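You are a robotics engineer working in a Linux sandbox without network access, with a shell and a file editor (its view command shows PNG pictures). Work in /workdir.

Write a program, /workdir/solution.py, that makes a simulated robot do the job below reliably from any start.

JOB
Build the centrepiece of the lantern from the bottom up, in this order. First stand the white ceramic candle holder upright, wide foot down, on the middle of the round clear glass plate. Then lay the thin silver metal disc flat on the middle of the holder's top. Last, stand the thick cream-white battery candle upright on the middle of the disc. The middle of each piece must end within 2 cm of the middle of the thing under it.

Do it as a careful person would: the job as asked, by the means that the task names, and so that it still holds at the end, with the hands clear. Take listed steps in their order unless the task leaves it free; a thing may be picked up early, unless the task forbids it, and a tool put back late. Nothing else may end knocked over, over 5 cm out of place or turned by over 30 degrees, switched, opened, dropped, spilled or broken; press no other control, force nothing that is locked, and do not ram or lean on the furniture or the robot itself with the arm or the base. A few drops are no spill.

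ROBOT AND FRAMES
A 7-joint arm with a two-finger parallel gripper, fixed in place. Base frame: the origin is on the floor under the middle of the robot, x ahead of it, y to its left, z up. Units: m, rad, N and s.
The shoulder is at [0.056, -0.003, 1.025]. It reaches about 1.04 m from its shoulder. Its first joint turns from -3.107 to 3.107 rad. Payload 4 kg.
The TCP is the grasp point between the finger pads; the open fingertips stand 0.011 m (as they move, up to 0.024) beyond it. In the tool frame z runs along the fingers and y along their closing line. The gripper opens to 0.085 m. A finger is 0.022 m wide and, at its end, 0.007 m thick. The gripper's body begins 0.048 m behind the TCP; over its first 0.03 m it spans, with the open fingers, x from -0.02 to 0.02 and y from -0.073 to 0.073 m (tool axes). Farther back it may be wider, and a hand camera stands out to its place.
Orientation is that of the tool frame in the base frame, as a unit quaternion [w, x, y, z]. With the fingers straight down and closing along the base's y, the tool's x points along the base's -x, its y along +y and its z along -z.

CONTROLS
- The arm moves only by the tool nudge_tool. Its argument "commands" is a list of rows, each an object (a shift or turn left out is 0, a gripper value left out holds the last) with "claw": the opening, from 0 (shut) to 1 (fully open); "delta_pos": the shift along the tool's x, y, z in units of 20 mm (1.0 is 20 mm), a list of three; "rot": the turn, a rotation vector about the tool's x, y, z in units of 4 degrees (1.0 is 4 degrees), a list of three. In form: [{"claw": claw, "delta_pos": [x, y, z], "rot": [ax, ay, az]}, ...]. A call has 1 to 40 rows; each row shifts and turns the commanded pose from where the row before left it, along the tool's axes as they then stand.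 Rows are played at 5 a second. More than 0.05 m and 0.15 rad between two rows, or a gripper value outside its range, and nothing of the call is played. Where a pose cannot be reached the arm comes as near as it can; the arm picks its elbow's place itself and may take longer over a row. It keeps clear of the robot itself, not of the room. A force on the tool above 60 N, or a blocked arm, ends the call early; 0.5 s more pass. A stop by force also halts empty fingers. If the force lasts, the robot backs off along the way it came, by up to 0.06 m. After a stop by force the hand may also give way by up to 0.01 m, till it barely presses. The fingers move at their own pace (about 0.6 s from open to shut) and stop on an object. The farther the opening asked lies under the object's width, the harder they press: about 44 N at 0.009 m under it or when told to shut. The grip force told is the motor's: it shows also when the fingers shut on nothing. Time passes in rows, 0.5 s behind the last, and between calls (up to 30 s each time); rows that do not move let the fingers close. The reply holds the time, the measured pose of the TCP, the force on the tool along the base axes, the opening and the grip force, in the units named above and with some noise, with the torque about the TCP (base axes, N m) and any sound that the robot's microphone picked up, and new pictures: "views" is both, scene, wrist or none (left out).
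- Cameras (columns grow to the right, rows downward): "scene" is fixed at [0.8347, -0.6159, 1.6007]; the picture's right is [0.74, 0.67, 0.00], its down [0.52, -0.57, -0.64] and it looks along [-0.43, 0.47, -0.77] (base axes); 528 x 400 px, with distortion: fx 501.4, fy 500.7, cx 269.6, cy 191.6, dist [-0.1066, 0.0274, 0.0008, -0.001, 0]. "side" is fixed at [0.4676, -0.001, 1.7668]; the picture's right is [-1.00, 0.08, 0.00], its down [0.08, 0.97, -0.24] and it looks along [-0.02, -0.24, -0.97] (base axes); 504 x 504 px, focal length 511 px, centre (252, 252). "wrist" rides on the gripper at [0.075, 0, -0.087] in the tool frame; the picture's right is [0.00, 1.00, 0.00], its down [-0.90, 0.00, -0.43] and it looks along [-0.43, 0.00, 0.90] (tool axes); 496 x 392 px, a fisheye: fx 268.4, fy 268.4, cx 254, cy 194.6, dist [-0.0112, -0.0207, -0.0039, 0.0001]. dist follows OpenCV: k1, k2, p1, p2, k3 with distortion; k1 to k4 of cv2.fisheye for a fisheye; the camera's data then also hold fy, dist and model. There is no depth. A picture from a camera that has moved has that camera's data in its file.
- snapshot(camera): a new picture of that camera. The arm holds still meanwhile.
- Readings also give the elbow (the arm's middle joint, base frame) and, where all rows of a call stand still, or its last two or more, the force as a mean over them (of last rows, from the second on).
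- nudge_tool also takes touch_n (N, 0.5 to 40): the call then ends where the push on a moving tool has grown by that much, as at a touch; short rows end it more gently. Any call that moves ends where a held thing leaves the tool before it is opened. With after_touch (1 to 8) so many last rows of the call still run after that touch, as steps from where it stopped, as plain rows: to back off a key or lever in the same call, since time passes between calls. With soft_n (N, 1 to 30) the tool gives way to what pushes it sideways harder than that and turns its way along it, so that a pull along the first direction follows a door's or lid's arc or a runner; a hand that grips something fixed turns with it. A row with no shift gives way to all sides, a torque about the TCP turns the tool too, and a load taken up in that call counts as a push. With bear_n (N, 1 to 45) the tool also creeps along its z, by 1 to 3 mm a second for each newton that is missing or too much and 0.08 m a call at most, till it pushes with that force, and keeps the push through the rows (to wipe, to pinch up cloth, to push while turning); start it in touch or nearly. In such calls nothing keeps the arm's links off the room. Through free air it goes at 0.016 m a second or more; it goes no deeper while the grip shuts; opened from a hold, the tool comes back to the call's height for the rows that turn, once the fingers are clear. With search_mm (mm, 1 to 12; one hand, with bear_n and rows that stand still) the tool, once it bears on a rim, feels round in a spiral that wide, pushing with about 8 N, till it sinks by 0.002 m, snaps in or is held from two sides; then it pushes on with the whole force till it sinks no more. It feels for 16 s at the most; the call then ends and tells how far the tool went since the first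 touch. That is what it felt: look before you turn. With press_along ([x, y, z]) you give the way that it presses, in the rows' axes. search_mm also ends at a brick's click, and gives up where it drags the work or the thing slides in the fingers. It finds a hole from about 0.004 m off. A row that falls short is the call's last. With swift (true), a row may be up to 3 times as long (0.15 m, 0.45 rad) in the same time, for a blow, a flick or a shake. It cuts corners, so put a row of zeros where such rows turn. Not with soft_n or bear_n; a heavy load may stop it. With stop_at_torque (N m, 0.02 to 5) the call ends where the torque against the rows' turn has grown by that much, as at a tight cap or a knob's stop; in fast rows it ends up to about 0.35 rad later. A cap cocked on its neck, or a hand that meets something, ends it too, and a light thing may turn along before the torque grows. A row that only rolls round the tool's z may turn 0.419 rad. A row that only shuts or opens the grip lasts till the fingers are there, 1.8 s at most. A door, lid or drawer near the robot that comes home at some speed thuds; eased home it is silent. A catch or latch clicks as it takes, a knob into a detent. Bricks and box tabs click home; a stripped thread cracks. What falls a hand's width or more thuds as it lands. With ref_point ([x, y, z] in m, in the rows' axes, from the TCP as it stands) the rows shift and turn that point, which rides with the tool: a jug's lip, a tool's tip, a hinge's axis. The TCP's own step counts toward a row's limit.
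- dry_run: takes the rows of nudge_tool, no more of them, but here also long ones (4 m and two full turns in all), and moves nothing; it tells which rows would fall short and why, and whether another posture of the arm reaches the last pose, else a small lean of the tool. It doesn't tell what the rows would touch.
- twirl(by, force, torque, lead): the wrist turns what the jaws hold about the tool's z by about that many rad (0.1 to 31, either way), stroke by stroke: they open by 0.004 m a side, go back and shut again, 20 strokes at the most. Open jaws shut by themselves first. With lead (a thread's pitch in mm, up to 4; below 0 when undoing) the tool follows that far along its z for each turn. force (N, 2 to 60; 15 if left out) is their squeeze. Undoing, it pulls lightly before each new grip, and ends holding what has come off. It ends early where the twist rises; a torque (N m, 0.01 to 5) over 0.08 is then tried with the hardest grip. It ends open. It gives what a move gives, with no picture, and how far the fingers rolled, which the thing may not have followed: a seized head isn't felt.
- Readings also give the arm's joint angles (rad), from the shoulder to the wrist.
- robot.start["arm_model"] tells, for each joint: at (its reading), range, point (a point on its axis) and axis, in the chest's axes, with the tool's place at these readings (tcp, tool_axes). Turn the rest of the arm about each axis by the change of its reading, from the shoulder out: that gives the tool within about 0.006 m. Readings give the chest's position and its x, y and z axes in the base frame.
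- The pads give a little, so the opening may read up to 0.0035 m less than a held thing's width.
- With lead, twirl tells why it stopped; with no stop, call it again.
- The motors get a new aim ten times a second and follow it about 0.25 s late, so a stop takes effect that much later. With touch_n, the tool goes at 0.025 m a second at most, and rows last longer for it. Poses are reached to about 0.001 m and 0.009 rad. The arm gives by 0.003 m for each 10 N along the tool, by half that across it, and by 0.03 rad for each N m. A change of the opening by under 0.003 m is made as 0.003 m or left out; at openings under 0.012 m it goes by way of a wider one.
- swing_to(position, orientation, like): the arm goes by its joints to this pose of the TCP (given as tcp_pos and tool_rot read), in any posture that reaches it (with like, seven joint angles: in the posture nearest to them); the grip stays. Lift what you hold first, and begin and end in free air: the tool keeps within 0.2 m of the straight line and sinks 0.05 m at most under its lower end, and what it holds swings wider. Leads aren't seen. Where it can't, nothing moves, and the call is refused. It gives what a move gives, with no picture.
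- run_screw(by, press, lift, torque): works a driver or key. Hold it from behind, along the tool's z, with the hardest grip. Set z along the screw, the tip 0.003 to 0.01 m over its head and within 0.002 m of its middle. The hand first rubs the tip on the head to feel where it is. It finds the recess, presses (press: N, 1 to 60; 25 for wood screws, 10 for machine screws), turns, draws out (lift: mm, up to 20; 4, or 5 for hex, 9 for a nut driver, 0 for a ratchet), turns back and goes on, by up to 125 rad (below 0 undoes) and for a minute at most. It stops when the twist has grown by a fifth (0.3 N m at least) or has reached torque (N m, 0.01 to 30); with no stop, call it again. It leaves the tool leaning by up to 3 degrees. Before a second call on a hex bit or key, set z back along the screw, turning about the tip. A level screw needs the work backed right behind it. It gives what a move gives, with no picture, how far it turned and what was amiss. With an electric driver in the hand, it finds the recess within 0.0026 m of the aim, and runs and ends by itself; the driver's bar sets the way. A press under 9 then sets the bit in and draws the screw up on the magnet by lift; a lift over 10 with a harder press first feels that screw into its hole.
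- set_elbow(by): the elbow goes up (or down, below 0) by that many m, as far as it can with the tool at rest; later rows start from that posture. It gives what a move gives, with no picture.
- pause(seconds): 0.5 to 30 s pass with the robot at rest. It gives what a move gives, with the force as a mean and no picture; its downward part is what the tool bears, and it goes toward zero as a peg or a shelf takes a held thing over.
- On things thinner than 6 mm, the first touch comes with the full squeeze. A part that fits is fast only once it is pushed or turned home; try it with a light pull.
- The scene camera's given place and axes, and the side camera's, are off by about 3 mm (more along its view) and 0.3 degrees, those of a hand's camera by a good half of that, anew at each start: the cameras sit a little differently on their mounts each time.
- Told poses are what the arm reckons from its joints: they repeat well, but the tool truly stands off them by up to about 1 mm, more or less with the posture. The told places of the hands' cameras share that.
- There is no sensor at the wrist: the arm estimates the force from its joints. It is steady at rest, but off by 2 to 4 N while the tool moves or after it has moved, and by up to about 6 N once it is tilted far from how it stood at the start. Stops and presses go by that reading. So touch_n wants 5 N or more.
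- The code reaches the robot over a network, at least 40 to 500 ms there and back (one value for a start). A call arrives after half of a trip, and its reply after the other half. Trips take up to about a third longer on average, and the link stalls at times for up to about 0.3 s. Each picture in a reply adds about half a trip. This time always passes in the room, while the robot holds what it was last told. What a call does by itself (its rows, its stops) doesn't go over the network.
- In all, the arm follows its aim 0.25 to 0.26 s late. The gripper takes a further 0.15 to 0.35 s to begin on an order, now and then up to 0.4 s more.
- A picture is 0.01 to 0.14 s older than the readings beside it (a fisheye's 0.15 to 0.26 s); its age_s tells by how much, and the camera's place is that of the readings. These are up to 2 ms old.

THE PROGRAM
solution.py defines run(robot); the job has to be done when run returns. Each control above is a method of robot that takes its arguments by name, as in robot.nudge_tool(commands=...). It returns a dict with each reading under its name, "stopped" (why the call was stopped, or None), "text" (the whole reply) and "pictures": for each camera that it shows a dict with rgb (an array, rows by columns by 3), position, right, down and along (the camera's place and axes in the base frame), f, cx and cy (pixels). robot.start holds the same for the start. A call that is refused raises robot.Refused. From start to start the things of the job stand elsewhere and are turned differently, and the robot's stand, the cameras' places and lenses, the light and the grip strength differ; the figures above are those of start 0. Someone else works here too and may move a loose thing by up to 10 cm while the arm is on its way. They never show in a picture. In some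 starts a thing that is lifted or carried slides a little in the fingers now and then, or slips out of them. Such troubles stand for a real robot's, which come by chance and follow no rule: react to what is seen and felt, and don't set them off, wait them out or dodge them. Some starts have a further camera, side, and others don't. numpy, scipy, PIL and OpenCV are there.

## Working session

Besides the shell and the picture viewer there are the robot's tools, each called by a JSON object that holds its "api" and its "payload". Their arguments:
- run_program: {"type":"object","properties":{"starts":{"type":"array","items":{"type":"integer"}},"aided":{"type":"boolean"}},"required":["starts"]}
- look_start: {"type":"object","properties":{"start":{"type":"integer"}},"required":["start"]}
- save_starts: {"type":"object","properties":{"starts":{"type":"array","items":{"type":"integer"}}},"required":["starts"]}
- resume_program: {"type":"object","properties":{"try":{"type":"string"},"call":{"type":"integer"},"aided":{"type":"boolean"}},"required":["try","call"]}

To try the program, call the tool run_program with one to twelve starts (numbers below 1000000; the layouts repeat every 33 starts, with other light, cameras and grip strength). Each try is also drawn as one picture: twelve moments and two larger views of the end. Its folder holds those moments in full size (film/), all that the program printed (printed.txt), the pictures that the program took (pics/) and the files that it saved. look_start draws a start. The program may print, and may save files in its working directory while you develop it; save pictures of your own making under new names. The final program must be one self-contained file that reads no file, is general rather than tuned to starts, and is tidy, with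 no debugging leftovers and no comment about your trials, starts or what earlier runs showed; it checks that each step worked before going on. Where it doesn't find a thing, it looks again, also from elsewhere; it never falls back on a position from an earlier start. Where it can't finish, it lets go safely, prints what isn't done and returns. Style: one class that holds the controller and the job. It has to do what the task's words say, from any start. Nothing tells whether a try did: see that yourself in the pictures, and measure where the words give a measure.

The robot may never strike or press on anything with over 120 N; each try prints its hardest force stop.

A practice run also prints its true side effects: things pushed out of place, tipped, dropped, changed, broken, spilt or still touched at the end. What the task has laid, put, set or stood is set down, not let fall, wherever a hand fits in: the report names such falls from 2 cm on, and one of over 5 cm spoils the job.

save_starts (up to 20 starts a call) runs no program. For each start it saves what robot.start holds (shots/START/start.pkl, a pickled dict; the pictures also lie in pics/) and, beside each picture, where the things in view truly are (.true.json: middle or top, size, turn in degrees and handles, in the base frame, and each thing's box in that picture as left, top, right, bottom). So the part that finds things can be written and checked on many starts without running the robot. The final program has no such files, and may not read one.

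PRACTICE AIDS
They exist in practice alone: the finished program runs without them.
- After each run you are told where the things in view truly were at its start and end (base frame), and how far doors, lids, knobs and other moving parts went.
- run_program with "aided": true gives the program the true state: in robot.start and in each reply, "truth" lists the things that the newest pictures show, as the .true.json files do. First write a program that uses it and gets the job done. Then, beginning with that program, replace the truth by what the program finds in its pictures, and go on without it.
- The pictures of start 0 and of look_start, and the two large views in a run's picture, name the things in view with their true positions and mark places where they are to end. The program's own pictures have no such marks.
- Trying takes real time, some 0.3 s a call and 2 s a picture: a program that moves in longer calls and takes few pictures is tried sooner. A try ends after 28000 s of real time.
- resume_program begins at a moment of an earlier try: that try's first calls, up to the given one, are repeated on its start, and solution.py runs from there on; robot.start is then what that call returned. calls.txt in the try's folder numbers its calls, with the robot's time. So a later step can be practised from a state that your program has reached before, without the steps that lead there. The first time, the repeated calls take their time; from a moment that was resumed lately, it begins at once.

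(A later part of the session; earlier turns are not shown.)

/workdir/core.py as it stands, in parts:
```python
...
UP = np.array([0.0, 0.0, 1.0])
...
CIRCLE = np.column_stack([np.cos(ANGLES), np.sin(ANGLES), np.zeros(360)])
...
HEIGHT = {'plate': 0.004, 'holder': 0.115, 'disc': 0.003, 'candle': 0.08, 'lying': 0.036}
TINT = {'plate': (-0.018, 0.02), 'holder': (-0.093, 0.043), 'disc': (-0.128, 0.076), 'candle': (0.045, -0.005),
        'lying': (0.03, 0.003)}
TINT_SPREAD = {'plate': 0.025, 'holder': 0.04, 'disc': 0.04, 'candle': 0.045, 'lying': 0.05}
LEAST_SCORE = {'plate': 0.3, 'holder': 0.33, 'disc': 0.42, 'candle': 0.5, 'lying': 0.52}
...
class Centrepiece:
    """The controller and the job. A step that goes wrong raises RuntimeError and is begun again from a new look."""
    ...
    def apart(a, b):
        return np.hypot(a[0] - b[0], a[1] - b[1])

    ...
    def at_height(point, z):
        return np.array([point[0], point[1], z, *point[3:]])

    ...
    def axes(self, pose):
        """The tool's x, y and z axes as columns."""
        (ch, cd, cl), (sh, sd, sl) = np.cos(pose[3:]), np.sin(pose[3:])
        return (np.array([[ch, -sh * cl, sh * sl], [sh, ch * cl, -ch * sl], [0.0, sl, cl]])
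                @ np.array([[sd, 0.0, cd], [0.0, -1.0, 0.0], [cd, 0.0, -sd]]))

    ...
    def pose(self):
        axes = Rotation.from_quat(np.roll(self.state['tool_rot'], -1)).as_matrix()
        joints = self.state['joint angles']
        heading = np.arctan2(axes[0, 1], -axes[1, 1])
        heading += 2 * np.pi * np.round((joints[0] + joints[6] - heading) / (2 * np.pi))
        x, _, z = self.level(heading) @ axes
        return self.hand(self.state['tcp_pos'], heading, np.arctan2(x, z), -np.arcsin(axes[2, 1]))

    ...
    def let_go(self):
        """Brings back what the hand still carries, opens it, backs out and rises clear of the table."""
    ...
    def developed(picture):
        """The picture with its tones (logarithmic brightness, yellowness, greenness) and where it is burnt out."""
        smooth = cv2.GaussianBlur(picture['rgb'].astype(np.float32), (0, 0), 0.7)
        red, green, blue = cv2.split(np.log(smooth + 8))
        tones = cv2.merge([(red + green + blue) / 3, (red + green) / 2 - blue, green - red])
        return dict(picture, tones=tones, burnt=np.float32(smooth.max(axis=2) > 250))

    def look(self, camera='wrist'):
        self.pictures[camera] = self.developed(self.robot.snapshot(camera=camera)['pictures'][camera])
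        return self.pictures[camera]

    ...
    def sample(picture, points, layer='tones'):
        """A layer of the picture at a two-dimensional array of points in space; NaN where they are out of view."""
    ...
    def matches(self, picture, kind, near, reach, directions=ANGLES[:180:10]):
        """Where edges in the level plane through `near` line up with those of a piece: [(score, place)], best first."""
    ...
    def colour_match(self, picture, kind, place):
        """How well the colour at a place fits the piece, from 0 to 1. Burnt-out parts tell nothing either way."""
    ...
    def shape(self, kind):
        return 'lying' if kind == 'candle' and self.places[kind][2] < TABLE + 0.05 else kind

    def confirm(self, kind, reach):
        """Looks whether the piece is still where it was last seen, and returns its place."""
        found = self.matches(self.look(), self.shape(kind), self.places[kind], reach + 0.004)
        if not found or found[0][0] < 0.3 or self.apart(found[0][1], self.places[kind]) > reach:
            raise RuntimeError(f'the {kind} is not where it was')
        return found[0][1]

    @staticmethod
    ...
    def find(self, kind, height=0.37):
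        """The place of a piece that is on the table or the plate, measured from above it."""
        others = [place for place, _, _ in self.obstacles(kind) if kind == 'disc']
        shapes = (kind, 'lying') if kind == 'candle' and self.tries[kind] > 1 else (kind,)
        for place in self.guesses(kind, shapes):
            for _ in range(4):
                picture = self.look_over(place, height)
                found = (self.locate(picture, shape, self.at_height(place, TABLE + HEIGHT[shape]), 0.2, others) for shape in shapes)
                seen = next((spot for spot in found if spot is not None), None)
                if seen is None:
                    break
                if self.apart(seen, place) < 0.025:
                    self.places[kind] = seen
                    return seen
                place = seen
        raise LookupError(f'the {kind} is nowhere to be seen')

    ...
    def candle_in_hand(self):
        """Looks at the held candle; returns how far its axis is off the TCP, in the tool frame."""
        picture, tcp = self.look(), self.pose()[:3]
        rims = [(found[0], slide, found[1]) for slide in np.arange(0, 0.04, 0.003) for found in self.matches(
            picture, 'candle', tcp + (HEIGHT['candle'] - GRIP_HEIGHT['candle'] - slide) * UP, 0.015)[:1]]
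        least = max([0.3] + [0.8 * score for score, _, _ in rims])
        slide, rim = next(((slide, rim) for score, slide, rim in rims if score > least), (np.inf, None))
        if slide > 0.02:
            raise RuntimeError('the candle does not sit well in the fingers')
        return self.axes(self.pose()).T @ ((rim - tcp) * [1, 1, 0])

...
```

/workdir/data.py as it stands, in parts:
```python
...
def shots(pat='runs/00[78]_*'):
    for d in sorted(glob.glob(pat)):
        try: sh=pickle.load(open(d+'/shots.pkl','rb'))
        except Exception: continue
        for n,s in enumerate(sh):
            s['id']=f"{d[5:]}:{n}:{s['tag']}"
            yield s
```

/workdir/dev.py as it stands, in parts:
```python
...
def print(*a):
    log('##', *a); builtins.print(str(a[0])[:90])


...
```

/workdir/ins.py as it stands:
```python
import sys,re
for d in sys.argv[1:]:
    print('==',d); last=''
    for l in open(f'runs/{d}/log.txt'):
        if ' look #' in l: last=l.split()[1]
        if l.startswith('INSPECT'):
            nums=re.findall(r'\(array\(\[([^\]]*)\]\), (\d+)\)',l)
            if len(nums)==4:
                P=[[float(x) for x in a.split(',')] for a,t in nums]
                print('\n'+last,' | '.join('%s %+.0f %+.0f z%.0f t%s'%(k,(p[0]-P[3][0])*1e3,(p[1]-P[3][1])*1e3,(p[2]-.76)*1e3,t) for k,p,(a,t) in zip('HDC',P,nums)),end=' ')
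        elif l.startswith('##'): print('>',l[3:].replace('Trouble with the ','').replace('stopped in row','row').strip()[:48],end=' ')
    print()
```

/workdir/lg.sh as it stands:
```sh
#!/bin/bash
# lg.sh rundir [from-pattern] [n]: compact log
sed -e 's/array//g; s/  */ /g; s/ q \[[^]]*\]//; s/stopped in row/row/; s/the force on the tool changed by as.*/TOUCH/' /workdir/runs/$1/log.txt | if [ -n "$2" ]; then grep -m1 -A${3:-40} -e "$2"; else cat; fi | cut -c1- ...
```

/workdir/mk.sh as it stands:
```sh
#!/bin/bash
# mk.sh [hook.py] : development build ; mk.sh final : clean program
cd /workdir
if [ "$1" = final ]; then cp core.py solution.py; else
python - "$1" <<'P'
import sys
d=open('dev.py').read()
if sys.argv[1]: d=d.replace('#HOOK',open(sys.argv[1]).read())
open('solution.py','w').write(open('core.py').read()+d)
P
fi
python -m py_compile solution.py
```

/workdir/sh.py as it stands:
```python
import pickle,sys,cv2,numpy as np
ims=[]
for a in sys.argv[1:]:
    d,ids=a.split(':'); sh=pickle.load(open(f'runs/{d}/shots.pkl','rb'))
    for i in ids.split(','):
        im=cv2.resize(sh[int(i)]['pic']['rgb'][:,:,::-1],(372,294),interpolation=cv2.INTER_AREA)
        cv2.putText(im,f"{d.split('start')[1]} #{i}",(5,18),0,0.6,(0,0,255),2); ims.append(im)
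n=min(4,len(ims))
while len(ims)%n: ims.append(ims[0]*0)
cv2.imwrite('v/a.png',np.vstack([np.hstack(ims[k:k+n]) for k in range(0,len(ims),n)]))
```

{"api": "run_program", "payload": {"starts": [200,205,21,23,30], "aided": true}}

```text
start 200: the program ran to its end; ended at 424 s after 251 calls; force stops 0; side effects: finial was pushed out of place; led candle was dropped, not set down; picture: runs/027_start200/film.png
truly, at the start (base frame, m): candle holder middle [0.108, -0.481, 0.818], turned -113.0 degrees; round glass plate top [0.475, -0.446, 0.764], turned -45.0 degrees; metal disc middle [0.004, -0.605, 0.762], turned -164.0 degrees; battery candle middle [0.328, -0.634, 0.811], turned 156.0 degrees; metal disc top [0.004, -0.605, 0.763], turned -164.0 degrees; wooden slat middle [0.403, -0.304, 0.773], turned 56.0 degrees; adhesive tube cap middle [0.342, -0.205, 0.779], turned -54.0 degrees; craft adhesive tube middle [0.393, -0.168, 0.771], turned -54.0 degrees; round glass plate middle [0.475, -0.446, 0.762], turned -45.0 degrees; wooden slat middle [0.601, -0.368, 0.773], turned -50.0 degrees; wooden slat middle [0.607, -0.342, 0.773], turned -50.0 degrees; wooden slat middle [0.521, -0.598, 0.773], turned 51.0 degrees; small wooden block middle [0.248, -0.679, 0.765], turned 35.0 degrees
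truly, at the end (base frame, m): candle holder middle [0.477, -0.449, 0.822], turned -86.0 degrees; round glass plate top [0.475, -0.446, 0.764], turned -45.0 degrees; metal disc middle [0.477, -0.446, 0.882], turned -167.0 degrees; battery candle middle [0.48, -0.446, 0.935], turned -102.0 degrees; metal disc top [0.477, -0.446, 0.883], turned -167.0 degrees; round glass plate middle [0.475, -0.446, 0.762], turned -45.0 degrees; wooden slat middle [0.403, -0.304, 0.773], turned 56.0 degrees; wooden slat middle [0.601, -0.368, 0.773], turned -50.0 degrees; wooden slat middle [0.607, -0.342, 0.773], turned -50.0 degrees; wooden slat middle [0.521, -0.598, 0.773], turned 51.0 degrees; adhesive tube cap middle [0.342, -0.205, 0.779], turned -54.0 degrees; craft adhesive tube middle [0.393, -0.168, 0.771], turned -54.0 degrees; loaded glue stick middle [0.638, -0.751, 0.918], slid to 0.0 (shut 0.0, open 0.134); hot glue gun middle [0.603, -0.771, 0.792], turned 29.0 degrees
truly, parts that move: loaded glue stick slides from 0 (shut) to 134 (open) mm: 0 at the start, 0 to 0 on the way, 0 at the end; glue gun trigger turns from 0 (shut) to 20 (open) degrees: -0 at the start, -0 to -0 on the way, -0 at the end; glue gun stand turns from 0 (shut) to 120 (open) degrees: -0 at the start, -0 to -0 on the way, -0 at the end; front screen wing turns from 0 (shut) to 80 (open) degrees: 0 at the start, 0 to 0 on the way, 0 at the end; battery candle button slides from 0 (shut) to 3 (open) mm: -0 at the start, -0 to -0 on the way, -0 at the end
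Trouble with the disc: the disc is not where it was
DROP 0.1
Trouble with the candle: dropped
DROP 0.45
Trouble with the candle: dropped
raise
DROP 0.25
Trouble with the candle: dropped
raise
raise
DROP 0.0
Trouble with the candle: dropped
raise
raise
left [] t 424

start 205: the program ran to its end; ended at 517 s after 267 calls; force stops 0; side effects: led candle was dropped, not set down; picture: runs/027_start205/film.png
truly, at the start (base frame, m): candle holder middle [0.387, -0.429, 0.818], turned 12.0 degrees; round glass plate top [0.651, -0.03, 0.764], turned 0.0 degrees; metal disc middle [0.538, -0.429, 0.762], turned 108.0 degrees; battery candle middle [0.69, -0.258, 0.811], turned 47.0 degrees; metal disc top [0.538, -0.429, 0.763], turned 108.0 degrees
truly, at the end (base frame, m): candle holder middle [0.653, -0.032, 0.822], turned 52.0 degrees; round glass plate top [0.651, -0.03, 0.764], turned 0.0 degrees; metal disc middle [0.653, -0.029, 0.882], turned 108.0 degrees; battery candle middle [0.653, -0.026, 0.935], turned -71.0 degrees; metal disc top [0.653, -0.029, 0.883], turned 108.0 degrees; small wooden block middle [0.655, -0.355, 0.765], turned 80.0 degrees; small wooden block middle [0.688, -0.425, 0.765], turned 8.0 degrees; wooden finial middle [0.74, -0.36, 0.785], turned 0.0 degrees; small wooden block middle [0.672, -0.479, 0.765], turned 16.0 degrees; small wooden block middle [0.745, -0.465, 0.765], turned 30.0 degrees; wooden plaque middle [0.7, -0.58, 0.767], turned 0.0 degrees; spare glue stick middle [0.865, -0.356, 0.77], turned 93.0 degrees; spare glue stick middle [0.866, -0.369, 0.77], turned 94.0 degrees; spare glue stick middle [0.866, -0.382, 0.77], turned 94.0 degrees; spare glue stick middle [0.866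, -0.396, 0.77], turned 94.0 degrees; glue stick tray middle [0.865, -0.375, 0.768], turned 4.0 degrees
truly, parts that move: loaded glue stick slides from 0 (shut) to 134 (open) mm: 0 at the start, 0 to 0 on the way, 0 at the end; battery candle button slides from 0 (shut) to 3 (open) mm: -0 at the start, -0 to -0 on the way, -0 at the end; glue gun trigger turns from 0 (shut) to 20 (open) degrees: -0 at the start, -0 to -0 on the way, -0 at the end; glue gun stand turns from 0 (shut) to 120 (open) degrees: -0 at the start, -0 to -0 on the way, -0 at the end
DROP 0.1
Trouble with the candle: dropped
raise
DROP 0.45
Trouble with the candle: dropped
DROP 0.25
Trouble with the candle: dropped
raise
raise
DROP 0.0
Trouble with the candle: dropped
raise
Giving up: the candle is nowhere to be seen
left ['holder', 'disc', 'candle'] t 516

start 21: the program ran to its end; ended at 402 s after 227 calls; force stops 0; side effects: led candle was dropped, not set down; picture: runs/027_start21/film.png
truly, at the start (base frame, m): candle holder middle [0.659, -0.299, 0.818], turned 124.0 degrees; round glass plate top [0.701, -0.08, 0.764], turned 0.0 degrees; metal disc middle [0.431, -0.561, 0.762], turned -176.0 degrees; battery candle middle [0.8, -0.31, 0.811], turned 0.0 degrees; metal disc top [0.431, -0.561, 0.763], turned -176.0 degrees; wooden slat middle [0.55, -0.031, 0.773], turned 101.0 degrees; adhesive tube cap middle [0.437, -0.003, 0.779], turned -9.0 degrees; craft adhesive tube middle [0.446, 0.059, 0.771], turned -9.0 degrees; round glass plate middle [0.701, -0.08, 0.762], turned 0.0 degrees; wooden slat middle [0.721, 0.087, 0.773], turned -5.0 degrees; wooden slat middle [0.735, 0.065, 0.773], turned -5.0 degrees; wooden slat middle [0.841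, -0.155, 0.773], turned 96.0 degrees
truly, at the end (base frame, m): candle holder middle [0.705, -0.077, 0.822], turned 142.0 degrees; round glass plate top [0.701, -0.08, 0.764], turned 0.0 degrees; metal disc middle [0.705, -0.075, 0.882], turned -177.0 degrees; battery candle middle [0.705, -0.079, 0.935], turned 117.0 degrees; metal disc top [0.705, -0.075, 0.883], turned -177.0 degrees; adhesive tube cap middle [0.437, -0.003, 0.779], turned -9.0 degrees; wooden slat middle [0.55, -0.031, 0.773], turned 101.0 degrees; craft adhesive tube middle [0.446, 0.059, 0.771], turned -9.0 degrees; battery candle button middle [0.723, -0.114, 0.901], slid to -0.0 (shut 0.0, open 0.003); round glass plate middle [0.701, -0.08, 0.762], turned 0.0 degrees
truly, parts that move: loaded glue stick slides from 0 (shut) to 134 (open) mm: 0 at the start, 0 to 0 on the way, 0 at the end; glue gun trigger turns from 0 (shut) to 20 (open) degrees: -0 at the start, -0 to -0 on the way, -0 at the end; battery candle button slides from 0 (shut) to 3 (open) mm: -0 at the start, -0 to -0 on the way, -0 at the end; glue gun stand turns from 0 (shut) to 120 (open) degrees: -0 at the start, -0 to -0 on the way, -0 at the end; front screen wing turns from 0 (shut) to 80 (open) degrees: 0 at the start, 0 to 0 on the way, 0 at the end
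DROP 0.1
Trouble with the candle: dropped
DROP 0.45
Trouble with the candle: dropped
raise
raise
DROP 0.25
Trouble with the candle: dropped
DROP 0.0
Trouble with the candle: dropped
Giving up: the candle is nowhere to be seen
left ['holder', 'disc', 'candle'] t 402

start 23: the program ran to its end; ended at 444 s after 253 calls; force stops 0; side effects: led candle was dropped, not set down; metal disc was dropped, not set down; picture: runs/027_start23/film.png
truly, at the start (base frame, m): candle holder middle [0.168, -0.477, 0.818], turned 87.0 degrees; round glass plate top [0.51, -0.482, 0.764], turned -45.0 degrees; metal disc middle [0.131, -0.653, 0.762], turned 95.0 degrees; battery candle middle [0.417, -0.714, 0.811], turned -45.0 degrees; metal disc top [0.131, -0.653, 0.763], turned 95.0 degrees; adhesive tube cap middle [0.378, -0.24, 0.779], turned -54.0 degrees; wooden slat middle [0.438, -0.34, 0.773], turned 56.0 degrees; small wooden block middle [0.283, -0.714, 0.765], turned 35.0 degrees; small wooden block middle [0.205, -0.785, 0.765], turned -57.0 degrees; craft adhesive tube middle [0.428, -0.203, 0.771], turned -54.0 degrees; small wooden block middle [0.257, -0.787, 0.765], turned -37.0 degrees; round glass plate middle [0.51, -0.482, 0.762], turned -45.0 degrees
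truly, at the end (base frame, m): candle holder middle [0.505, -0.481, 0.822], turned 100.0 degrees; round glass plate top [0.51, -0.482, 0.764], turned -45.0 degrees; metal disc middle [0.511, -0.48, 0.882], turned 97.0 degrees; battery candle middle [0.51, -0.482, 0.935], turned 124.0 degrees; metal disc top [0.511, -0.48, 0.883], turned 97.0 degrees; round glass plate middle [0.51, -0.482, 0.762], turned -45.0 degrees; wooden slat middle [0.438, -0.339, 0.773], turned 55.0 degrees; wooden slat middle [0.636, -0.403, 0.773], turned -50.0 degrees; wooden slat middle [0.642, -0.378, 0.773], turned -50.0 degrees; wooden slat middle [0.558, -0.634, 0.773], turned 51.0 degrees; adhesive tube cap middle [0.378, -0.24, 0.779], turned -54.0 degrees; loaded glue stick middle [0.673, -0.787, 0.918], slid to 0.0 (shut 0.0, open 0.134); craft adhesive tube middle [0.428, -0.203, 0.771], turned -54.0 degrees; hot glue gun middle [0.638, -0.806, 0.792], turned 29.0 degrees; small wooden block middle [0.283, -0.714, 0.765], turned 35.0 degrees
truly, parts that move: loaded glue stick slides from 0 (shut) to 134 (open) mm: 0 at the start, 0 to 0 on the way, 0 at the end; glue gun trigger turns from 0 (shut) to 20 (open) degrees: -0 at the start, -0 to -0 on the way, -0 at the end; battery candle button slides from 0 (shut) to 3 (open) mm: -0 at the start, -0 to -0 on the way, -0 at the end; glue gun stand turns from 0 (shut) to 120 (open) degrees: -0 at the start, -0 to -0 on the way, -0 at the end
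Trouble with the disc: stopped in row 13: the held thing left the tool; the commanded pose
Trouble with the candle: the candle is not where it was
DROP 0.1
Trouble with the candle: dropped
Trouble with the candle: the candle is not where it was
DROP 0.45
Trouble with the candle: dropped
centre
raise
DROP 0.25
Trouble with the candle: dropped
raise
DROP 0.0
Trouble with the candle: dropped
Trouble with the candle: the candle is not where it was
Trouble with the candle: the candle is not where it was
left [] t 444

start 30: the program ran to its end; ended at 424 s after 248 calls; force stops 0; side effects: led candle was dropped, not set down; picture: runs/027_start30/film.png
truly, at the start (base frame, m): candle holder middle [0.286, -0.597, 0.818], turned -172.0 degrees; round glass plate top [0.439, -0.482, 0.764], turned -45.0 degrees; metal disc middle [0.074, -0.667, 0.762], turned 64.0 degrees; battery candle middle [0.347, -0.714, 0.811], turned -45.0 degrees; metal disc top [0.074, -0.667, 0.763], turned 64.0 degrees
truly, at the end (base frame, m): candle holder middle [0.444, -0.48, 0.822], turned -173.0 degrees; round glass plate top [0.439, -0.482, 0.764], turned -45.0 degrees; metal disc middle [0.445, -0.477, 0.882], turned 64.0 degrees; battery candle middle [0.442, -0.476, 0.935], turned 174.0 degrees; metal disc top [0.445, -0.477, 0.883], turned 64.0 degrees; round glass plate middle [0.439, -0.482, 0.762], turned -45.0 degrees; wooden slat middle [0.367, -0.34, 0.773], turned 56.0 degrees; wooden slat middle [0.565, -0.403, 0.773], turned -50.0 degrees; wooden slat middle [0.572, -0.378, 0.773], turned -50.0 degrees; wooden slat middle [0.486, -0.633, 0.773], turned 51.0 degrees; adhesive tube cap middle [0.307, -0.24, 0.779], turned -54.0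 degrees; craft adhesive tube middle [0.357, -0.203, 0.771], turned -54.0 degrees; loaded glue stick middle [0.603, -0.787, 0.918], slid to 0.0 (shut 0.0, open 0.134); hot glue gun middle [0.568, -0.806, 0.792], turned 29.0 degrees
truly, parts that move: loaded glue stick slides from 0 (shut) to 134 (open) mm: 0 at the start, 0 to 0 on the way, 0 at the end; battery candle button slides from 0 (shut) to 3 (open) mm: -0 at the start, -0 to -0 on the way, -0 at the end; glue gun trigger turns from 0 (shut) to 20 (open) degrees: -0 at the start, -0 to -0 on the way, -0 at the end; glue gun stand turns from 0 (shut) to 120 (open) degrees: -0 at the start, -0 to -0 on the way, -0 at the end
DROP 0.1
Trouble with the candle: dropped
raise
Trouble with the candle: the candle does not sit well in the fingers
Trouble with the candle: the candle does not sit well in the fingers
DROP 0.45
Trouble with the candle: dropped
raise
raise
DROP 0.25
Trouble with the candle: dropped
raise
DROP 0.0
Trouble with the candle: dropped
left [] t 424
```

```bash
cd /workdir && python ins.py 027_start23 027_start30 027_start205 027_start21; for d in 205 21; do grep -B7 "INSPECT ('holder'" runs/027_start$d/log.txt | tail -8 | sed 's/array//g; s/  */ /g' | cut -c1-200; done
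```

```text
== 027_start23

#0 H -342 +5 z58 t0 | D -379 -171 z2 t0 | C -93 -232 z51 t0 
#6 H -6 -2 z62 t0 | D -379 -171 z2 t0 | C -93 -232 z51 t0 > disc: row 13: the held thing left the tool; the  
#12 H -6 -2 z62 t0 | D -121 -70 z4 t3 | C -93 -232 z51 t0 
#22 H -6 -2 z62 t0 | D -1 -3 z122 t0 | C -93 -232 z51 t0 > candle: the candle is not where it was 
#25 H -6 -2 z62 t0 | D -1 -3 z122 t0 | C -56 -155 z51 t0 > DROP 0.1 > candle: dropped 
#32 H -6 -2 z62 t0 | D -1 -3 z122 t0 | C -44 -105 z54 t5 > candle: the candle is not where it was 
#37 H -6 -2 z62 t0 | D -1 -3 z122 t0 | C -44 -105 z54 t5 > DROP 0.45 > candle: dropped 
#43 H -5 +1 z62 t0 | D +11 +24 z122 t0 | C -34 -138 z38 t93 > centre 
#44 H -5 +1 z62 t0 | D +1 +2 z122 t0 | C -33 -139 z38 t93 > raise 
#50 H -5 +1 z62 t0 | D +1 +2 z122 t0 | C -143 -97 z51 t0 > DROP 0.25 > candle: dropped 
#56 H -5 +1 z62 t0 | D +1 +2 z122 t0 | C -272 -129 z36 t90 > raise 
#65 H -5 +1 z62 t0 | D +1 +2 z122 t0 | C -186 -125 z51 t0 > DROP 0.0 > candle: dropped 
#71 H -5 +1 z62 t0 | D +1 +2 z122 t0 | C -162 -48 z51 t0 > candle: the candle is not where it was 
#76 H -5 +1 z62 t0 | D +1 +2 z122 t0 | C -162 -48 z51 t0 > candle: the candle is not where it was 
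#80 H -5 +1 z62 t0 | D +1 +2 z122 t0 | C -162 -48 z51 t0 
#86 H -5 +1 z62 t0 | D +1 +2 z122 t0 | C +0 +0 z175 t0 > left [] t 444 
== 027_start30

#0 H -153 -115 z58 t0 | D -365 -185 z2 t0 | C -92 -232 z51 t0 
#6 H +5 +2 z62 t0 | D -365 -185 z2 t0 | C -92 -232 z51 t0 
#12 H +5 +2 z62 t0 | D +7 +5 z122 t0 | C -92 -232 z51 t0 > DROP 0.1 > candle: dropped 
#18 H +5 +2 z62 t0 | D +7 +5 z122 t0 | C -136 -240 z36 t90 > raise 
#24 H +5 +2 z62 t0 | D +7 +5 z122 t0 | C -300 -116 z51 t0 > candle: the candle does not sit well in the fing 
#30 H +5 +2 z62 t0 | D +7 +5 z122 t0 | C -298 -118 z51 t0 > candle: the candle does not sit well in the fing 
#36 H +5 +2 z62 t0 | D +7 +5 z122 t0 | C -297 -121 z51 t0 > DROP 0.45 > candle: dropped 
#42 H +5 +2 z62 t0 | D +7 +5 z122 t0 | C -181 -203 z36 t90 > raise 
#48 H +5 +2 z62 t0 | D +7 +5 z122 t0 | C -206 -119 z36 t90 > raise 
#54 H +5 +2 z62 t0 | D +7 +5 z122 t0 | C -139 -134 z51 t0 > DROP 0.25 > candle: dropped 
#60 H +5 +2 z62 t0 | D +6 +5 z122 t0 | C -143 -208 z36 t90 > raise 
#66 H +5 +2 z62 t0 | D +6 +5 z122 t0 | C -157 -138 z51 t0 > DROP 0.0 > candle: dropped 
#72 H +5 +2 z62 t0 | D +6 +5 z122 t0 | C -106 -221 z51 t0 
#79 H +5 +2 z62 t0 | D +6 +5 z122 t0 | C +3 +6 z175 t0 > left [] t 424 
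== 027_start205

#0 H -264 -399 z58 t0 | D -113 -399 z2 t0 | C +39 -228 z51 t0 
#6 H +3 -1 z62 t0 | D -113 -399 z2 t0 | C +39 -228 z51 t0 
#12 H +3 -1 z62 t0 | D +3 +3 z122 t0 | C +39 -228 z51 t0 > DROP 0.1 > candle: dropped 
#18 H +3 -1 z62 t0 | D +3 +3 z122 t0 | C -120 -418 z36 t90 > raise 
#27 H +3 -1 z62 t0 | D +3 +3 z122 t0 | C -29 -185 z51 t0 > DROP 0.45 > candle: dropped 
#33 H +2 -1 z62 t0 | D +3 +3 z122 t0 | C -15 -135 z53 t3 > DROP 0.25 > candle: dropped 
#40 H +2 -2 z62 t0 | D +2 +2 z122 t0 | C +96 -149 z36 t90 > raise 
#46 H +2 -2 z62 t0 | D +2 +2 z122 t0 | C +27 -189 z36 t90 > raise 
#51 H +2 -2 z62 t0 | D +2 +2 z122 t0 | C -27 -178 z51 t0 > DROP 0.0 > candle: dropped 
#57 H +2 -2 z62 t0 | D +2 +1 z122 t0 | C +72 -240 z36 t90 > raise 
#63 H +2 -2 z62 t0 | D +2 +1 z122 t0 | C -27 -185 z51 t0 
#69 H +2 -2 z62 t0 | D +2 +1 z122 t0 | C +2 +4 z175 t0 > Giving up: the candle is nowhere to be seen > left ['holder', 'disc', 'candle'] t 516 
== 027_start21

#0 H -42 -219 z58 t0 | D -270 -481 z2 t0 | C +99 -230 z51 t0 
#6 H +4 +3 z62 t0 | D -270 -481 z2 t0 | C +99 -230 z51 t0 
#12 H +4 +3 z62 t0 | D +5 +4 z122 t0 | C +99 -230 z51 t0 > DROP 0.1 > candle: dropped 
#18 H +4 +3 z62 t0 | D +5 +4 z122 t0 | C +98 -221 z51 t0 > DROP 0.45 > candle: dropped 
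#24 H +4 +3 z62 t0 | D +4 +5 z122 t0 | C +141 -171 z36 t90 > raise 
#30 H +4 +3 z62 t0 | D +4 +5 z122 t0 | C -32 -181 z36 t90 > raise 
#35 H +4 +3 z62 t0 | D +4 +5 z122 t0 | C -45 -195 z51 t0 > DROP 0.25 > candle: dropped 
#41 H +4 +3 z62 t0 | D +4 +5 z122 t0 | C -47 -196 z51 t0 > DROP 0.0 > candle: dropped 
#47 H +4 +3 z62 t0 | D +4 +5 z122 t0 | C -50 -198 z51 t0 
#53 H +4 +3 z62 t0 | D +4 +5 z122 t0 | C +4 +1 z175 t0 > Giving up: the candle is nowhere to be seen > left ['holder', 'disc', 'candle'] t 402 
 play 9 [] [ 0.6024 -0.0233 1.0139 -0.0417 0.9551 0.0007] F [-0.9, -0.9, 0.2] w 0.0851 0.0 q [-0.2 0.2 -0.2 1.9 0.1 0.4 -0.1] t 410.8 
 play 2 [] [ 0.6227 -0.0262 1.0684 -0.0503 1.1413 -0.0054] F [-1.0, -1.4, 0.5] w 0.0851 0.0 q [-0.2 0.3 -0.2 1.5 0.1 0.9 -0.1] t 412.3 
 look #69 wrist inspect/find/look_over
 locate plate z0.764 [0.66, 0.17] [ 0.6536 -0.0287 0.764 ] [2.6 1.3]
 locate holder z0.879 [0.01, 0.01] None 
 locate disc z0.882 [0.0, 0.0] None 
 locate candle z0.962 [0.23, 0.12] None 
INSPECT ('holder', None) {'holder': 1, 'disc': 1, 'candle': 9} [(([ 0.653, -0.032, 0.822]), 0), (([ 0.653, -0.029, 0.882]), 0), (([ 0.653, -0.026, 0.935]), 0), (([ 0.651, -0.03 , 0.762]), 0)]
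 play 9 [] [ 0.6536 -0.0726 1.0134 -0.1197 0.9621 -0.0002] F [0.8, -0.6, -4.6] w 0.0852 0.1 q [ 0. 0.4 0.2 1.7 -0.2 0.5 0.2] t 288.4 
 play 2 [] [ 0.6704 -0.0738 1.0706 -0.12 1.1287 0.0044] F [-1.0, -1.7, -3.1] w 0.0852 0.0 q [ 0. 0.4 0.2 1.3 -0.1 1. 0.1] t 290.3 
 look #53 wrist inspect/find/look_over
 locate plate z0.764 [0.62, 0.16] [ 0.7018 -0.0772 0.764 ] [0.8 2.8]
 locate holder z0.879 [0.01, 0.01] None 
 locate disc z0.882 [0.0, 0.0] None 
 locate candle z0.962 [0.43, 0.11] None 
INSPECT ('holder', None) {'holder': 1, 'disc': 1, 'candle': 7} [(([ 0.705, -0.077, 0.822]), 0), (([ 0.705, -0.075, 0.882]), 0), (([ 0.705, -0.079, 0.935]), 0), (([ 0.701, -0.08 , 0.762]), 0)]
```

```bash
cd /workdir && python sh.py 027_start205:69 027_start21:53 027_start30:79,29 027_start23:36,75,43,44; grep -h "locate candle z0.962" runs/02[34]_*/log.txt | grep -v None | sed 's/.*z0.962 \[\([0-9.]*\).*/\1/' | sort | tr '\n' ' '; ./lg.sh 027_start23 "look #33" 16 | grep -v play; ./lg.sh 027_start23 "look #72" 16 | grep -v play
```

```text
0.7 0.71 0.71 0.72 0.72 0.73 0.73 0.73 0.73 0.75 0.75 0.75 0.75 0.76 0.76 0.76 0.76 0.77 0.77 0.78 0.78 0.78 0.79  look #33 wrist build/find/look_over
 locate candle z0.840 [0.84, 0.26] [ 0.4697 -0.5888 0.84 ] [ 3.7 -1.8]
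 look #34 wrist build/find/look_over
 locate candle z0.840 [0.81, 0.25] [ 0.4709 -0.5912 0.84 ] [ 4.9 -4.2]
 grips candle [(0.3, 0.0)]
 grips candle [(2.2, 0.9), (2.3, 1.0), (102.4, 0.7)]
 plan carry the candle 2.46 [([0.471,-0.591,0.815,-0.091,0.96,0.]),([[0.471,-0.591,0.985,-0.091,0.96,0.],[0.512,-0.49,0.985,-0.826,0.96,0.]])]
 look #35 wrist corrected/confirm/confirm
 confirm candle (0.73, ([0., 0.]), ([ 4.9, -4.2])) (([ 0.466, -0.587, 0.814]), 5)
 look #36 wrist reach_for/confirm/confirm
 confirm candle (0.65, ([-3.2, 3.2]), ([ 1.7, -1. ])) (([ 0.466, -0.587, 0.814]), 5)
## Trouble with the candle: the candle is not where it was
 look #72 wrist build/find/look_over
 locate candle z0.840 [0.72, 0.23] [ 0.3526 -0.5324 0.84 ] [ 4.6 -2.4]
 look #73 wrist build/find/look_over
 locate candle z0.840 [0.77, 0.23] [ 0.3502 -0.5336 0.84 ] [ 2.2 -3.6]
 grips candle [(0.3, 0.0)]
 grips candle [(0.3, -0.2), (0.3, -0.3), (0.3, 0.0)]
 plan carry the candle 0.56 [([0.35,-0.534,0.815,-1.247,0.96,0.]),([[0.35,-0.534,0.985,-1.247,0.96,0.],[0.515,-0.484,0.985,-0.816,0.96,0.]])]
 look #74 wrist corrected/confirm/confirm
 confirm candle (0.77, ([-0.8, 2.4]), ([ 1.4, -1.2])) (([ 0.348, -0.53 , 0.811]), 0)
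 look #75 wrist reach_for/confirm/confirm
 confirm candle (0.7, ([ 1.6, -4. ]), ([ 3. , -5.2])) (([ 0.348, -0.53 , 0.811]), 0)
## Trouble with the candle: the candle is not where it was
```

View /workdir/v/a.png

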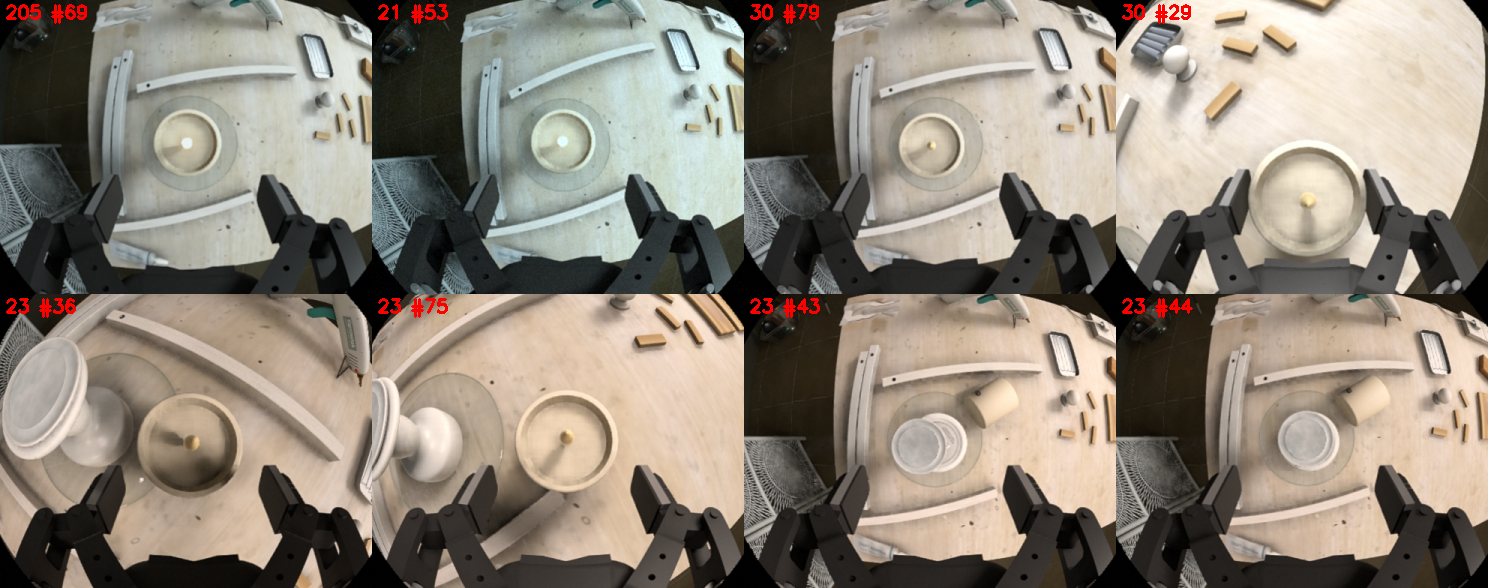

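```bash
cd /workdir && python sh.py 024_start205:18,13 027_start205:69,13 023_start21:23,20 027_start21:53,13 2>&1 | tail -1; python - <<'P'
import pickle,numpy as np,core
from core import *
np.set_printoptions(precision=3,suppress=True)
j=core.Centrepiece.__new__(core.Centrepiece)
for d in ('024_start205','027_start205','023_start21','027_start21','027_start30'):
    sh=pickle.load(open(f'runs/{d}/shots.pkl','rb'))
    i=[k for k,s in enumerate(sh) if s['tag'].startswith('inspect/find')][-1]; s=sh[i]
    p=j.developed(s['pic']); near=j.at_height(s['truth']['plate']['pos'],.962)
    e,q=j.matches(p,'candle',near,.09)[0]
    ins,ar=(j.sample(p,q+r[:,None,None]*CIRCLE[::6]) for r in (np.linspace(.4,.92,6)*.036,.036+np.linspace(.008,.045,6)))
    b=np.nanmedian(ins[...,0]); lit=ar[...,0]>b-.6
    print(d,i,round(e,2),j.colour_match(p,'candle',q),np.nanmedian(ins.reshape(-1,3),axis=0),np.median(ar[lit],axis=0))
P
```

```text
024_start205 18 0.77 0.9791001361844555 [ 5.171  0.103 -0.001] [5.137 0.048 0.018]
027_start205 69 0.78 0.2927406121892683 [ 5.197  0.137 -0.026] [5.131 0.049 0.016]
023_start21 28 0.72 0.98154874358359 [5.225 0.051 0.07 ] [ 5.188 -0.003  0.089]
027_start21 53 0.78 0.5434299861412568 [5.286 0.076 0.053] [ 5.2   -0.001  0.086]
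027_start30 79 0.77 0.9899325315970589 [ 5.25   0.143 -0.058] [ 5.206  0.091 -0.041]
```

View /workdir/v/a.png

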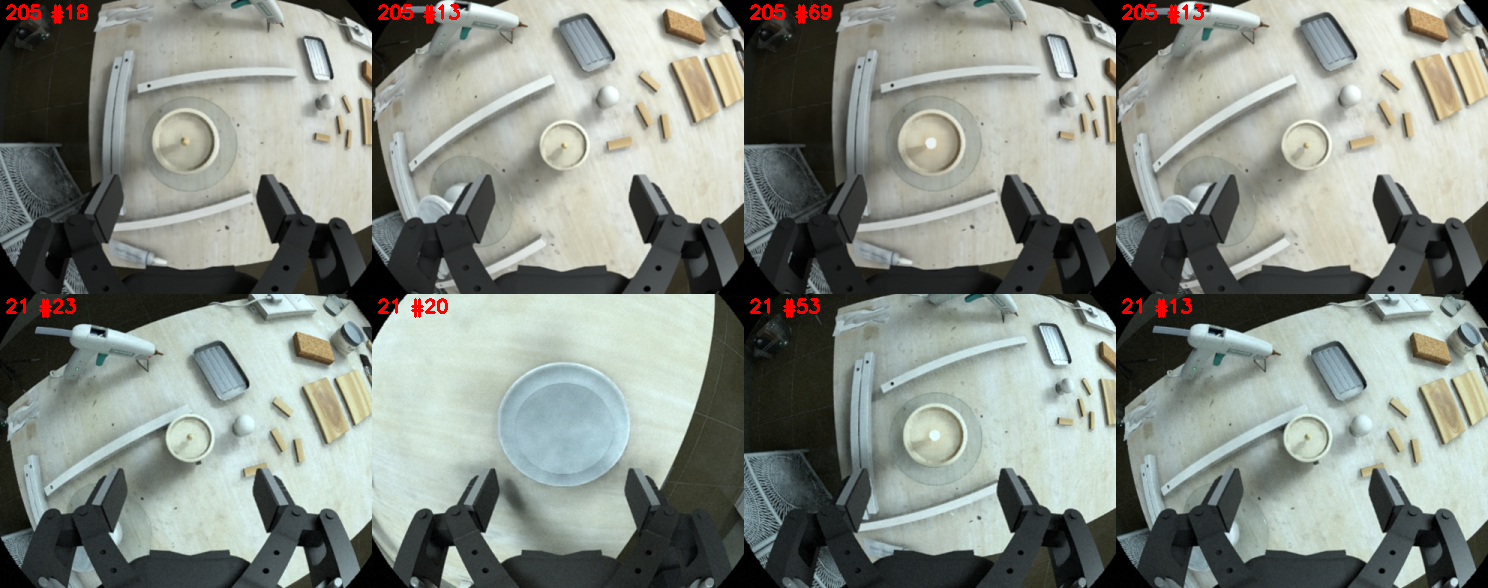

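```bash
cd /workdir && cat t7.py; ./lg.sh 027_start30 "look #28" 8 | cut -c1-200; python - <<'P'
import pickle,numpy as np,core
from core import *
np.set_printoptions(precision=3,suppress=True)
j=core.Centrepiece.__new__(core.Centrepiece)
sh=pickle.load(open('runs/027_start30/shots.pkl','rb'))
for i,s in enumerate(sh):
    if 'candle_in_hand' not in s['tag']: continue
    p=j.developed(s['pic']); tcp=s['pose'][:3]
    print(i,s['truth']['candle']['pos']-tcp,[round(float(f[0]),2) for slide in np.arange(-.006,0.04,0.003) for f in j.matches(p,'candle',tcp+(.025-slide)*UP,.015)[:1]])
P
```

```text
import sys,types,pickle,glob
from core import *
from multiprocessing import Pool
np.set_printoptions(precision=2,suppress=True,linewidth=200)
j=Centrepiece(types.SimpleNamespace(start=pickle.load(open('shots/0/start.pkl','rb'))))
def gained(pic,g):
    return dict(pic,rgb=np.clip(pic['rgb']*g+.5,0,255).astype(np.uint8))
def work(d):
    rows=[]
    try: sh=pickle.load(open(d+'/shots.pkl','rb'))
    except Exception: return rows
    last={}
    for n,s in enumerate(sh):
        if not s['tag'].endswith('look_over') or 'plate' not in s['truth']: continue
        key=tuple(np.round(s['pose'][:3]/.03).astype(int))+tuple(round(t['pos'][2],1) for t in s['truth'].values())
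        if key in last: continue
        last[key]=1
        im=s['pic']['rgb']; med=np.median(im[100:230,150:350].max(2))
        for g in (1,max(1,262/med)):
          pic=j.developed(gained(s['pic'],g)); clip=pic['burnt'].mean()
          T={k:np.array([*t['pos'][:2],(t['foot_top_z'][0] if k!='plate' else .76)+HEIGHT[k]]) for k,t in s['truth'].items()}
          def aim(z): return pic['position']+(z-pic['position'][2])/pic['along'][2]*pic['along']
          jobs=[(k,aim(TABLE+HEIGHT[k]),.2,'table') for k in HEIGHT]
          if j.apart(aim(.76),T['plate'])<.04:
            jobs+=[(k,j.at_height(T['plate'],z),.09,'stack') for k,z in (('holder',.879),('disc',.882),('candle',.962))]
          for k,near,reach,where in jobs:
            there=k in T and abs(T[k][2]-near[2])<.008 and s['truth'][k].get('tilt',0)%180<8
            covered=there and any(o!=k and o!='plate' and k!='plate' and j.apart(T[o],T[k])<.03 and T[o][2]>T[k][2] for o in T)
            got=False
            for r,p in j.matches(pic,k,near,reach)[:8]:
                c=j.colour_match(pic,k,p); true=there and j.apart(p,T[k])<.012
                if there and j.apart(p,T[k])<.025 and (covered or not true): continue
                who=''
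                if not true:
                    ray=(p-pic['position'])/(p-pic['position'])[2]
                    who=''.join(o[0] for o in T if o!=k and min(j.apart(pic['position']+ray*(z-pic['position'][2]),T[o]) for z in np.linspace(T[o][2]-HEIGHT[o],T[o][2],6))<.03)
                    if k in T and not there and min(j.apart(pic['position']+ray*(z-pic['position'][2]),T[k]) for z in np.linspace(T[k][2]-HEIGHT[k],T[k][2],6))<.04: who+='*'
                    elif there and min(j.apart(pic['position']+ray*(z-pic['position'][2]),T[k]) for z in np.linspace(T[k][2]-HEIGHT[k],T[k][2],6))<.03: who+='='
                rows.append((k,where,bool(true),r,c,j.apart(p,near),clip,f'{d[5:]}:{n}{who}',g>1,j.apart(p,T[k]) if true else 0)); got|=true
            if there and not covered and not got and j.apart(T[k],near)<.05: rows.append((k,where,True,0,0,0,clip,f'{d[5:]}:{n}',g>1,0))
    return rows
if __name__=='__main__':
  rows=sum(Pool(4).map(work,sorted(sum([glob.glob(p) for p in sys.argv[1:]],[]))),[])
  pickle.dump(rows,open('v/rows.pkl','wb'))
  for k in HEIGHT:
    for where in ('table','stack'):
      for g in (False,True):
        R=[r for r in rows if r[8]==g]
        tr=sorted([r for r in R if r[:3]==(k,where,True) and r[5]<.05],key=lambda r:r[3]*r[4])
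        fa=sorted([r for r in R if r[:3]==(k,where,False) and r[7][-1] not in '=*'],key=lambda r:-r[3]*r[4])
        f=lambda L:' '.join('%.2fx%.2f(%s)'%(r[3],r[4],r[7].replace('_start','_')[1:]) for r in L[:4])
        if tr: print(k,where,'burnt' if g else '',len(tr),'maxerr %.1f'%(1000*max(r[9] for r in tr)),'\n  T',f(tr),'\n  F',f(fa))
 look #28 wrist stand_candle/confirm/confirm
 confirm candle (0.72, ([-0.8, 0.8]), ([-0., -0.])) (([ 0.139, -0.598, 0.811]), 0)
 play 1 [] [ 0.1404 -0.6 0.8159 -1.7864 0.957 0.0044] F [-1.0, 0.7, 1.1] w 0.0719 20.6 t 163.6 
 play 4 [] [ 0.1405 -0.5996 0.8463 -1.7864 0.957 0.0044] F [-0.1, 0.7, -1.9] w 0.0725 0.1 t 165.0 
 look #29 wrist stand_candle/candle_in_hand/candle_in_hand
## Trouble with the candle: the candle does not sit well in the fingers
 play 18 ['touch_n'] [ 0.1402 -0.5995 0.8464 -1.7864 0.957 0.0044] F [-0.4, 1.0, 0.0] w 0.0719 21.0 t 166.6 row 3: TOUCH
 play 18 ['touch_n'] [ 0.1402 -0.5996 0.8464 -1.7863 0.9543 0.0047] F [-1.2, 0.8, 0.2] w 0.0719 21.0 t 167.8 row 3: TOUCH
 touch above 30.5 [ 0.1404 -0.6 0.8159 -1.7864 0.957 0.0044]
17 [ 0.     0.    -0.005] [0.46, 0.53, 0.62, 0.61, 0.64, 0.66, 0.65, 0.67, 0.59, 0.56, 0.54, 0.52, 0.51, 0.51, 0.44, 0.41]
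29 [-0.001 -0.    -0.035] [0.35, 0.34, 0.38, 0.42, 0.46, 0.49, 0.53, 0.55, 0.56, 0.66, 0.68, 0.73, 0.69, 0.68, 0.69, 0.66]
35 [-0.    -0.002 -0.035] [0.38, 0.36, 0.41, 0.41, 0.43, 0.51, 0.49, 0.52, 0.51, 0.56, 0.59, 0.62, 0.71, 0.64, 0.67, 0.66]
41 [-0.    -0.    -0.002] [0.53, 0.62, 0.69, 0.67, 0.72, 0.69, 0.79, 0.71, 0.69, 0.69, 0.61, 0.55, 0.57, 0.46, 0.4, 0.38]
59 [-0.001  0.    -0.003] [0.47, 0.52, 0.56, 0.58, 0.61, 0.62, 0.63, 0.57, 0.57, 0.55, 0.53, 0.54, 0.52, 0.49, 0.45, 0.44]
71 [-0.001  0.    -0.031] [0.38, 0.38, 0.41, 0.39, 0.47, 0.49, 0.56, 0.56, 0.66, 0.64, 0.67, 0.71, 0.61, 0.65, 0.62, 0.6]
78 [-0.001 -0.    -0.005] [0.48, 0.53, 0.58, 0.58, 0.59, 0.6, 0.59, 0.59, 0.54, 0.56, 0.55, 0.51, 0.51, 0.49, 0.44, 0.42]
```

```bash
cd /workdir && python - <<'P'
s=open('core.py').read()
def rep(a,b,n=1):
    global s
    assert s.count(a)>=1,(a)
    if n: assert s.count(a)==n,(a,s.count(a))
    s=s.replace(a,b)
rep("'candle': (0.045, -0.005),","'candle': (0.06, -0.018),")
rep("'candle': 0.045, 'lying'","'candle': 0.06, 'lying'")
rep("        if slide > 0.02:\n","        if slide > 0.013:\n")
rep('''        found = self.matches(self.look(), self.shape(kind), self.places[kind], reach + 0.004)
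        if not found or found[0][0] < 0.3 or self.apart(found[0][1], self.places[kind]) > reach:
            raise RuntimeError(f'the {kind} is not where it was')
        return found[0][1]
''','''        for score, place in self.matches(self.look(), self.shape(kind), self.places[kind], reach + 0.006)[:1]:
            across = abs((place - self.places[kind]) @ self.axes(self.pose())[:, 1])
            if score > 0.3 and across <= reach and self.apart(place, self.places[kind]) <= reach + 0.003:
                return place
        raise RuntimeError(f'the {kind} is not where it was')
''')
open('core.py','w').write(s)
t=open('t7.py').read().replace("for k in HEIGHT]","for k in HEIGHT if k!='lying']")
open('t7.py','w').write(t)
P
python t7.py 'runs/01[2-6]_*' 'runs/02[3-7]_*' 2>&1 | grep -A2 "^candle" | cut -c1-200
cat > h_r2.py <<'P'
class Exp(Dev):
    def __init__(self, robot):
        robot.start['pictures'] = {c: robot.snapshot(camera=c)['pictures'][c] for c in ('scene', 'wrist', 'side')}
        robot.start['arm_model'] = {'point': [[0.056, -0.003, 0]]}
        super().__init__(robot)
        self.first_bearing = -1.7
        self.places = dict(plate=np.array([.513, -.48, .764]), holder=np.array([.517, -.479, .879]), disc=np.array([.522, -.474, .882]), candle=np.array([.419, -.714, .84]))
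        self.unsettled['candle'] = self.places['candle']; self.tries = dict(holder=1, disc=2, candle=1)
        self.let_go()
JOB = Exp
P
./mk.sh h_r2.py
```

```text
candle table  146 maxerr 7.2 
  T 0.83x0.71(25_207:50) 0.78x0.88(27_23:73) 0.72x0.97(16_19:17) 0.76x0.92(23_22:1) 
  F 0.61x0.80(16_10:7d) 0.59x0.80(16_20:2d) 0.55x0.80(16_10:1d) 0.55x0.80(13_10:1d)
candle table burnt 146 maxerr 8.2 
  T 0.68x1.00(27_21:13) 0.70x1.00(27_21:1) 0.70x1.00(23_21:1) 0.70x1.00(23_21:23) 
  F 0.72x0.80(24_210:2d) 0.57x0.98(12_1:49) 0.69x0.80(24_201:2d) 0.64x0.80(23_21:2h)
candle stack  48 maxerr 7.1 
  T 0.74x0.72(27_205:82) 0.78x0.88(27_205:69) 0.74x0.97(27_21:58) 0.72x1.00(24_203:22) 
  F 0.29x0.78(16_10:19) 0.29x0.72(24_206:30) 0.31x0.68(16_10:25) 0.31x0.67(24_202:6)
candle stack burnt 48 maxerr 8.8 
  T 0.66x0.23(27_205:82) 0.62x0.87(27_21:58) 0.68x0.83(27_21:63) 0.72x0.82(27_21:71) 
  F 0.46x0.80(23_21:22hpd) 0.45x0.80(23_21:6hp) 0.45x0.80(13_16:12hpd) 0.45x0.80(23_24:12hpd)
```

{"api": "resume_program", "payload": {"try": "runs/024_start206", "call": 71, "aided": true}}

```text
start 206: the program ran to its end; ended at 215 s after 46 calls; force stops 0; side effects: none; picture: runs/028_start206/film.png
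truly, at the start (base frame, m): candle holder middle [0.228, -0.513, 0.818], turned -58.0 degrees; round glass plate top [0.51, -0.482, 0.764], turned -45.0 degrees; metal disc middle [0.046, -0.754, 0.762], turned 38.0 degrees; battery candle middle [0.417, -0.714, 0.811], turned -45.0 degrees; metal disc top [0.046, -0.754, 0.763], turned 38.0 degrees; adhesive tube cap middle [0.378, -0.24, 0.779], turned -54.0 degrees; wooden slat middle [0.438, -0.34, 0.773], turned 56.0 degrees; craft adhesive tube middle [0.428, -0.203, 0.771], turned -54.0 degrees; round glass plate middle [0.51, -0.482, 0.762], turned -45.0 degrees
truly, at the end (base frame, m): candle holder middle [0.514, -0.481, 0.822], turned -53.0 degrees; round glass plate top [0.51, -0.482, 0.764], turned -45.0 degrees; metal disc middle [0.519, -0.476, 0.882], turned 38.0 degrees; battery candle middle [0.515, -0.475, 0.935], turned -166.0 degrees; metal disc top [0.519, -0.476, 0.883], turned 38.0 degrees; round glass plate middle [0.51, -0.482, 0.762], turned -45.0 degrees; wooden slat middle [0.438, -0.34, 0.773], turned 56.0 degrees; wooden slat middle [0.636, -0.403, 0.773], turned -50.0 degrees; wooden slat middle [0.642, -0.378, 0.773], turned -50.0 degrees; wooden slat middle [0.574, -0.647, 0.773], turned 63.0 degrees; adhesive tube cap middle [0.378, -0.24, 0.779], turned -54.0 degrees; craft adhesive tube middle [0.428, -0.203, 0.771], turned -54.0 degrees; loaded glue stick middle [0.674, -0.787, 0.918], slid to 0.0 (shut 0.0, open 0.134); hot glue gun middle [0.638, -0.806, 0.792], turned 29.0 degrees
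truly, parts that move: glue gun trigger turns from 0 (shut) to 20 (open) degrees: -0 at the start, -0 to -0 on the way, -0 at the end; glue gun stand turns from 0 (shut) to 120 (open) degrees: -0 at the start, -0 to -0 on the way, -0 at the end; loaded glue stick slides from 0 (shut) to 134 (open) mm: 0 at the start, 0 to 0 on the way, 0 at the end
raise
left [] t 214
```

```bash
cd /workdir && sed -i "s/for place, _, _ in self.obstacles(kind) if kind == 'disc'\]/for place, _, _ in self.obstacles(kind) if kind in ('disc', 'candle')]/" core.py && grep -n "others = " core.py; python - <<'P'
import pickle
sh=pickle.load(open('runs/028_start206/shots.pkl','rb')); print([(i,s['tag'][:22]) for i,s in enumerate(sh)])
P
python sh.py 024_start206:16,22 028_start206:2,5,6,7,12 012_start1:49
```

```text
466:        others = [place for place, _, _ in self.obstacles(kind) if kind in ('disc', 'candle')]
[(0, 'inspect/find/look_over'), (1, 'build/find/look_over'), (2, 'build/find/look_over'), (3, 'raise_candle/raise_can'), (4, 'corrected/confirm/conf'), (5, 'reach_for/confirm/conf'), (6, 'inspect/find/look_over'), (7, 'build/find/look_over'), (8, 'corrected/confirm/conf'), (9, 'reach_for/confirm/conf'), (10, 'stand_candle/confirm/c'), (11, 'stand_candle/candle_in'), (12, 'inspect/find/look_over')]
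```

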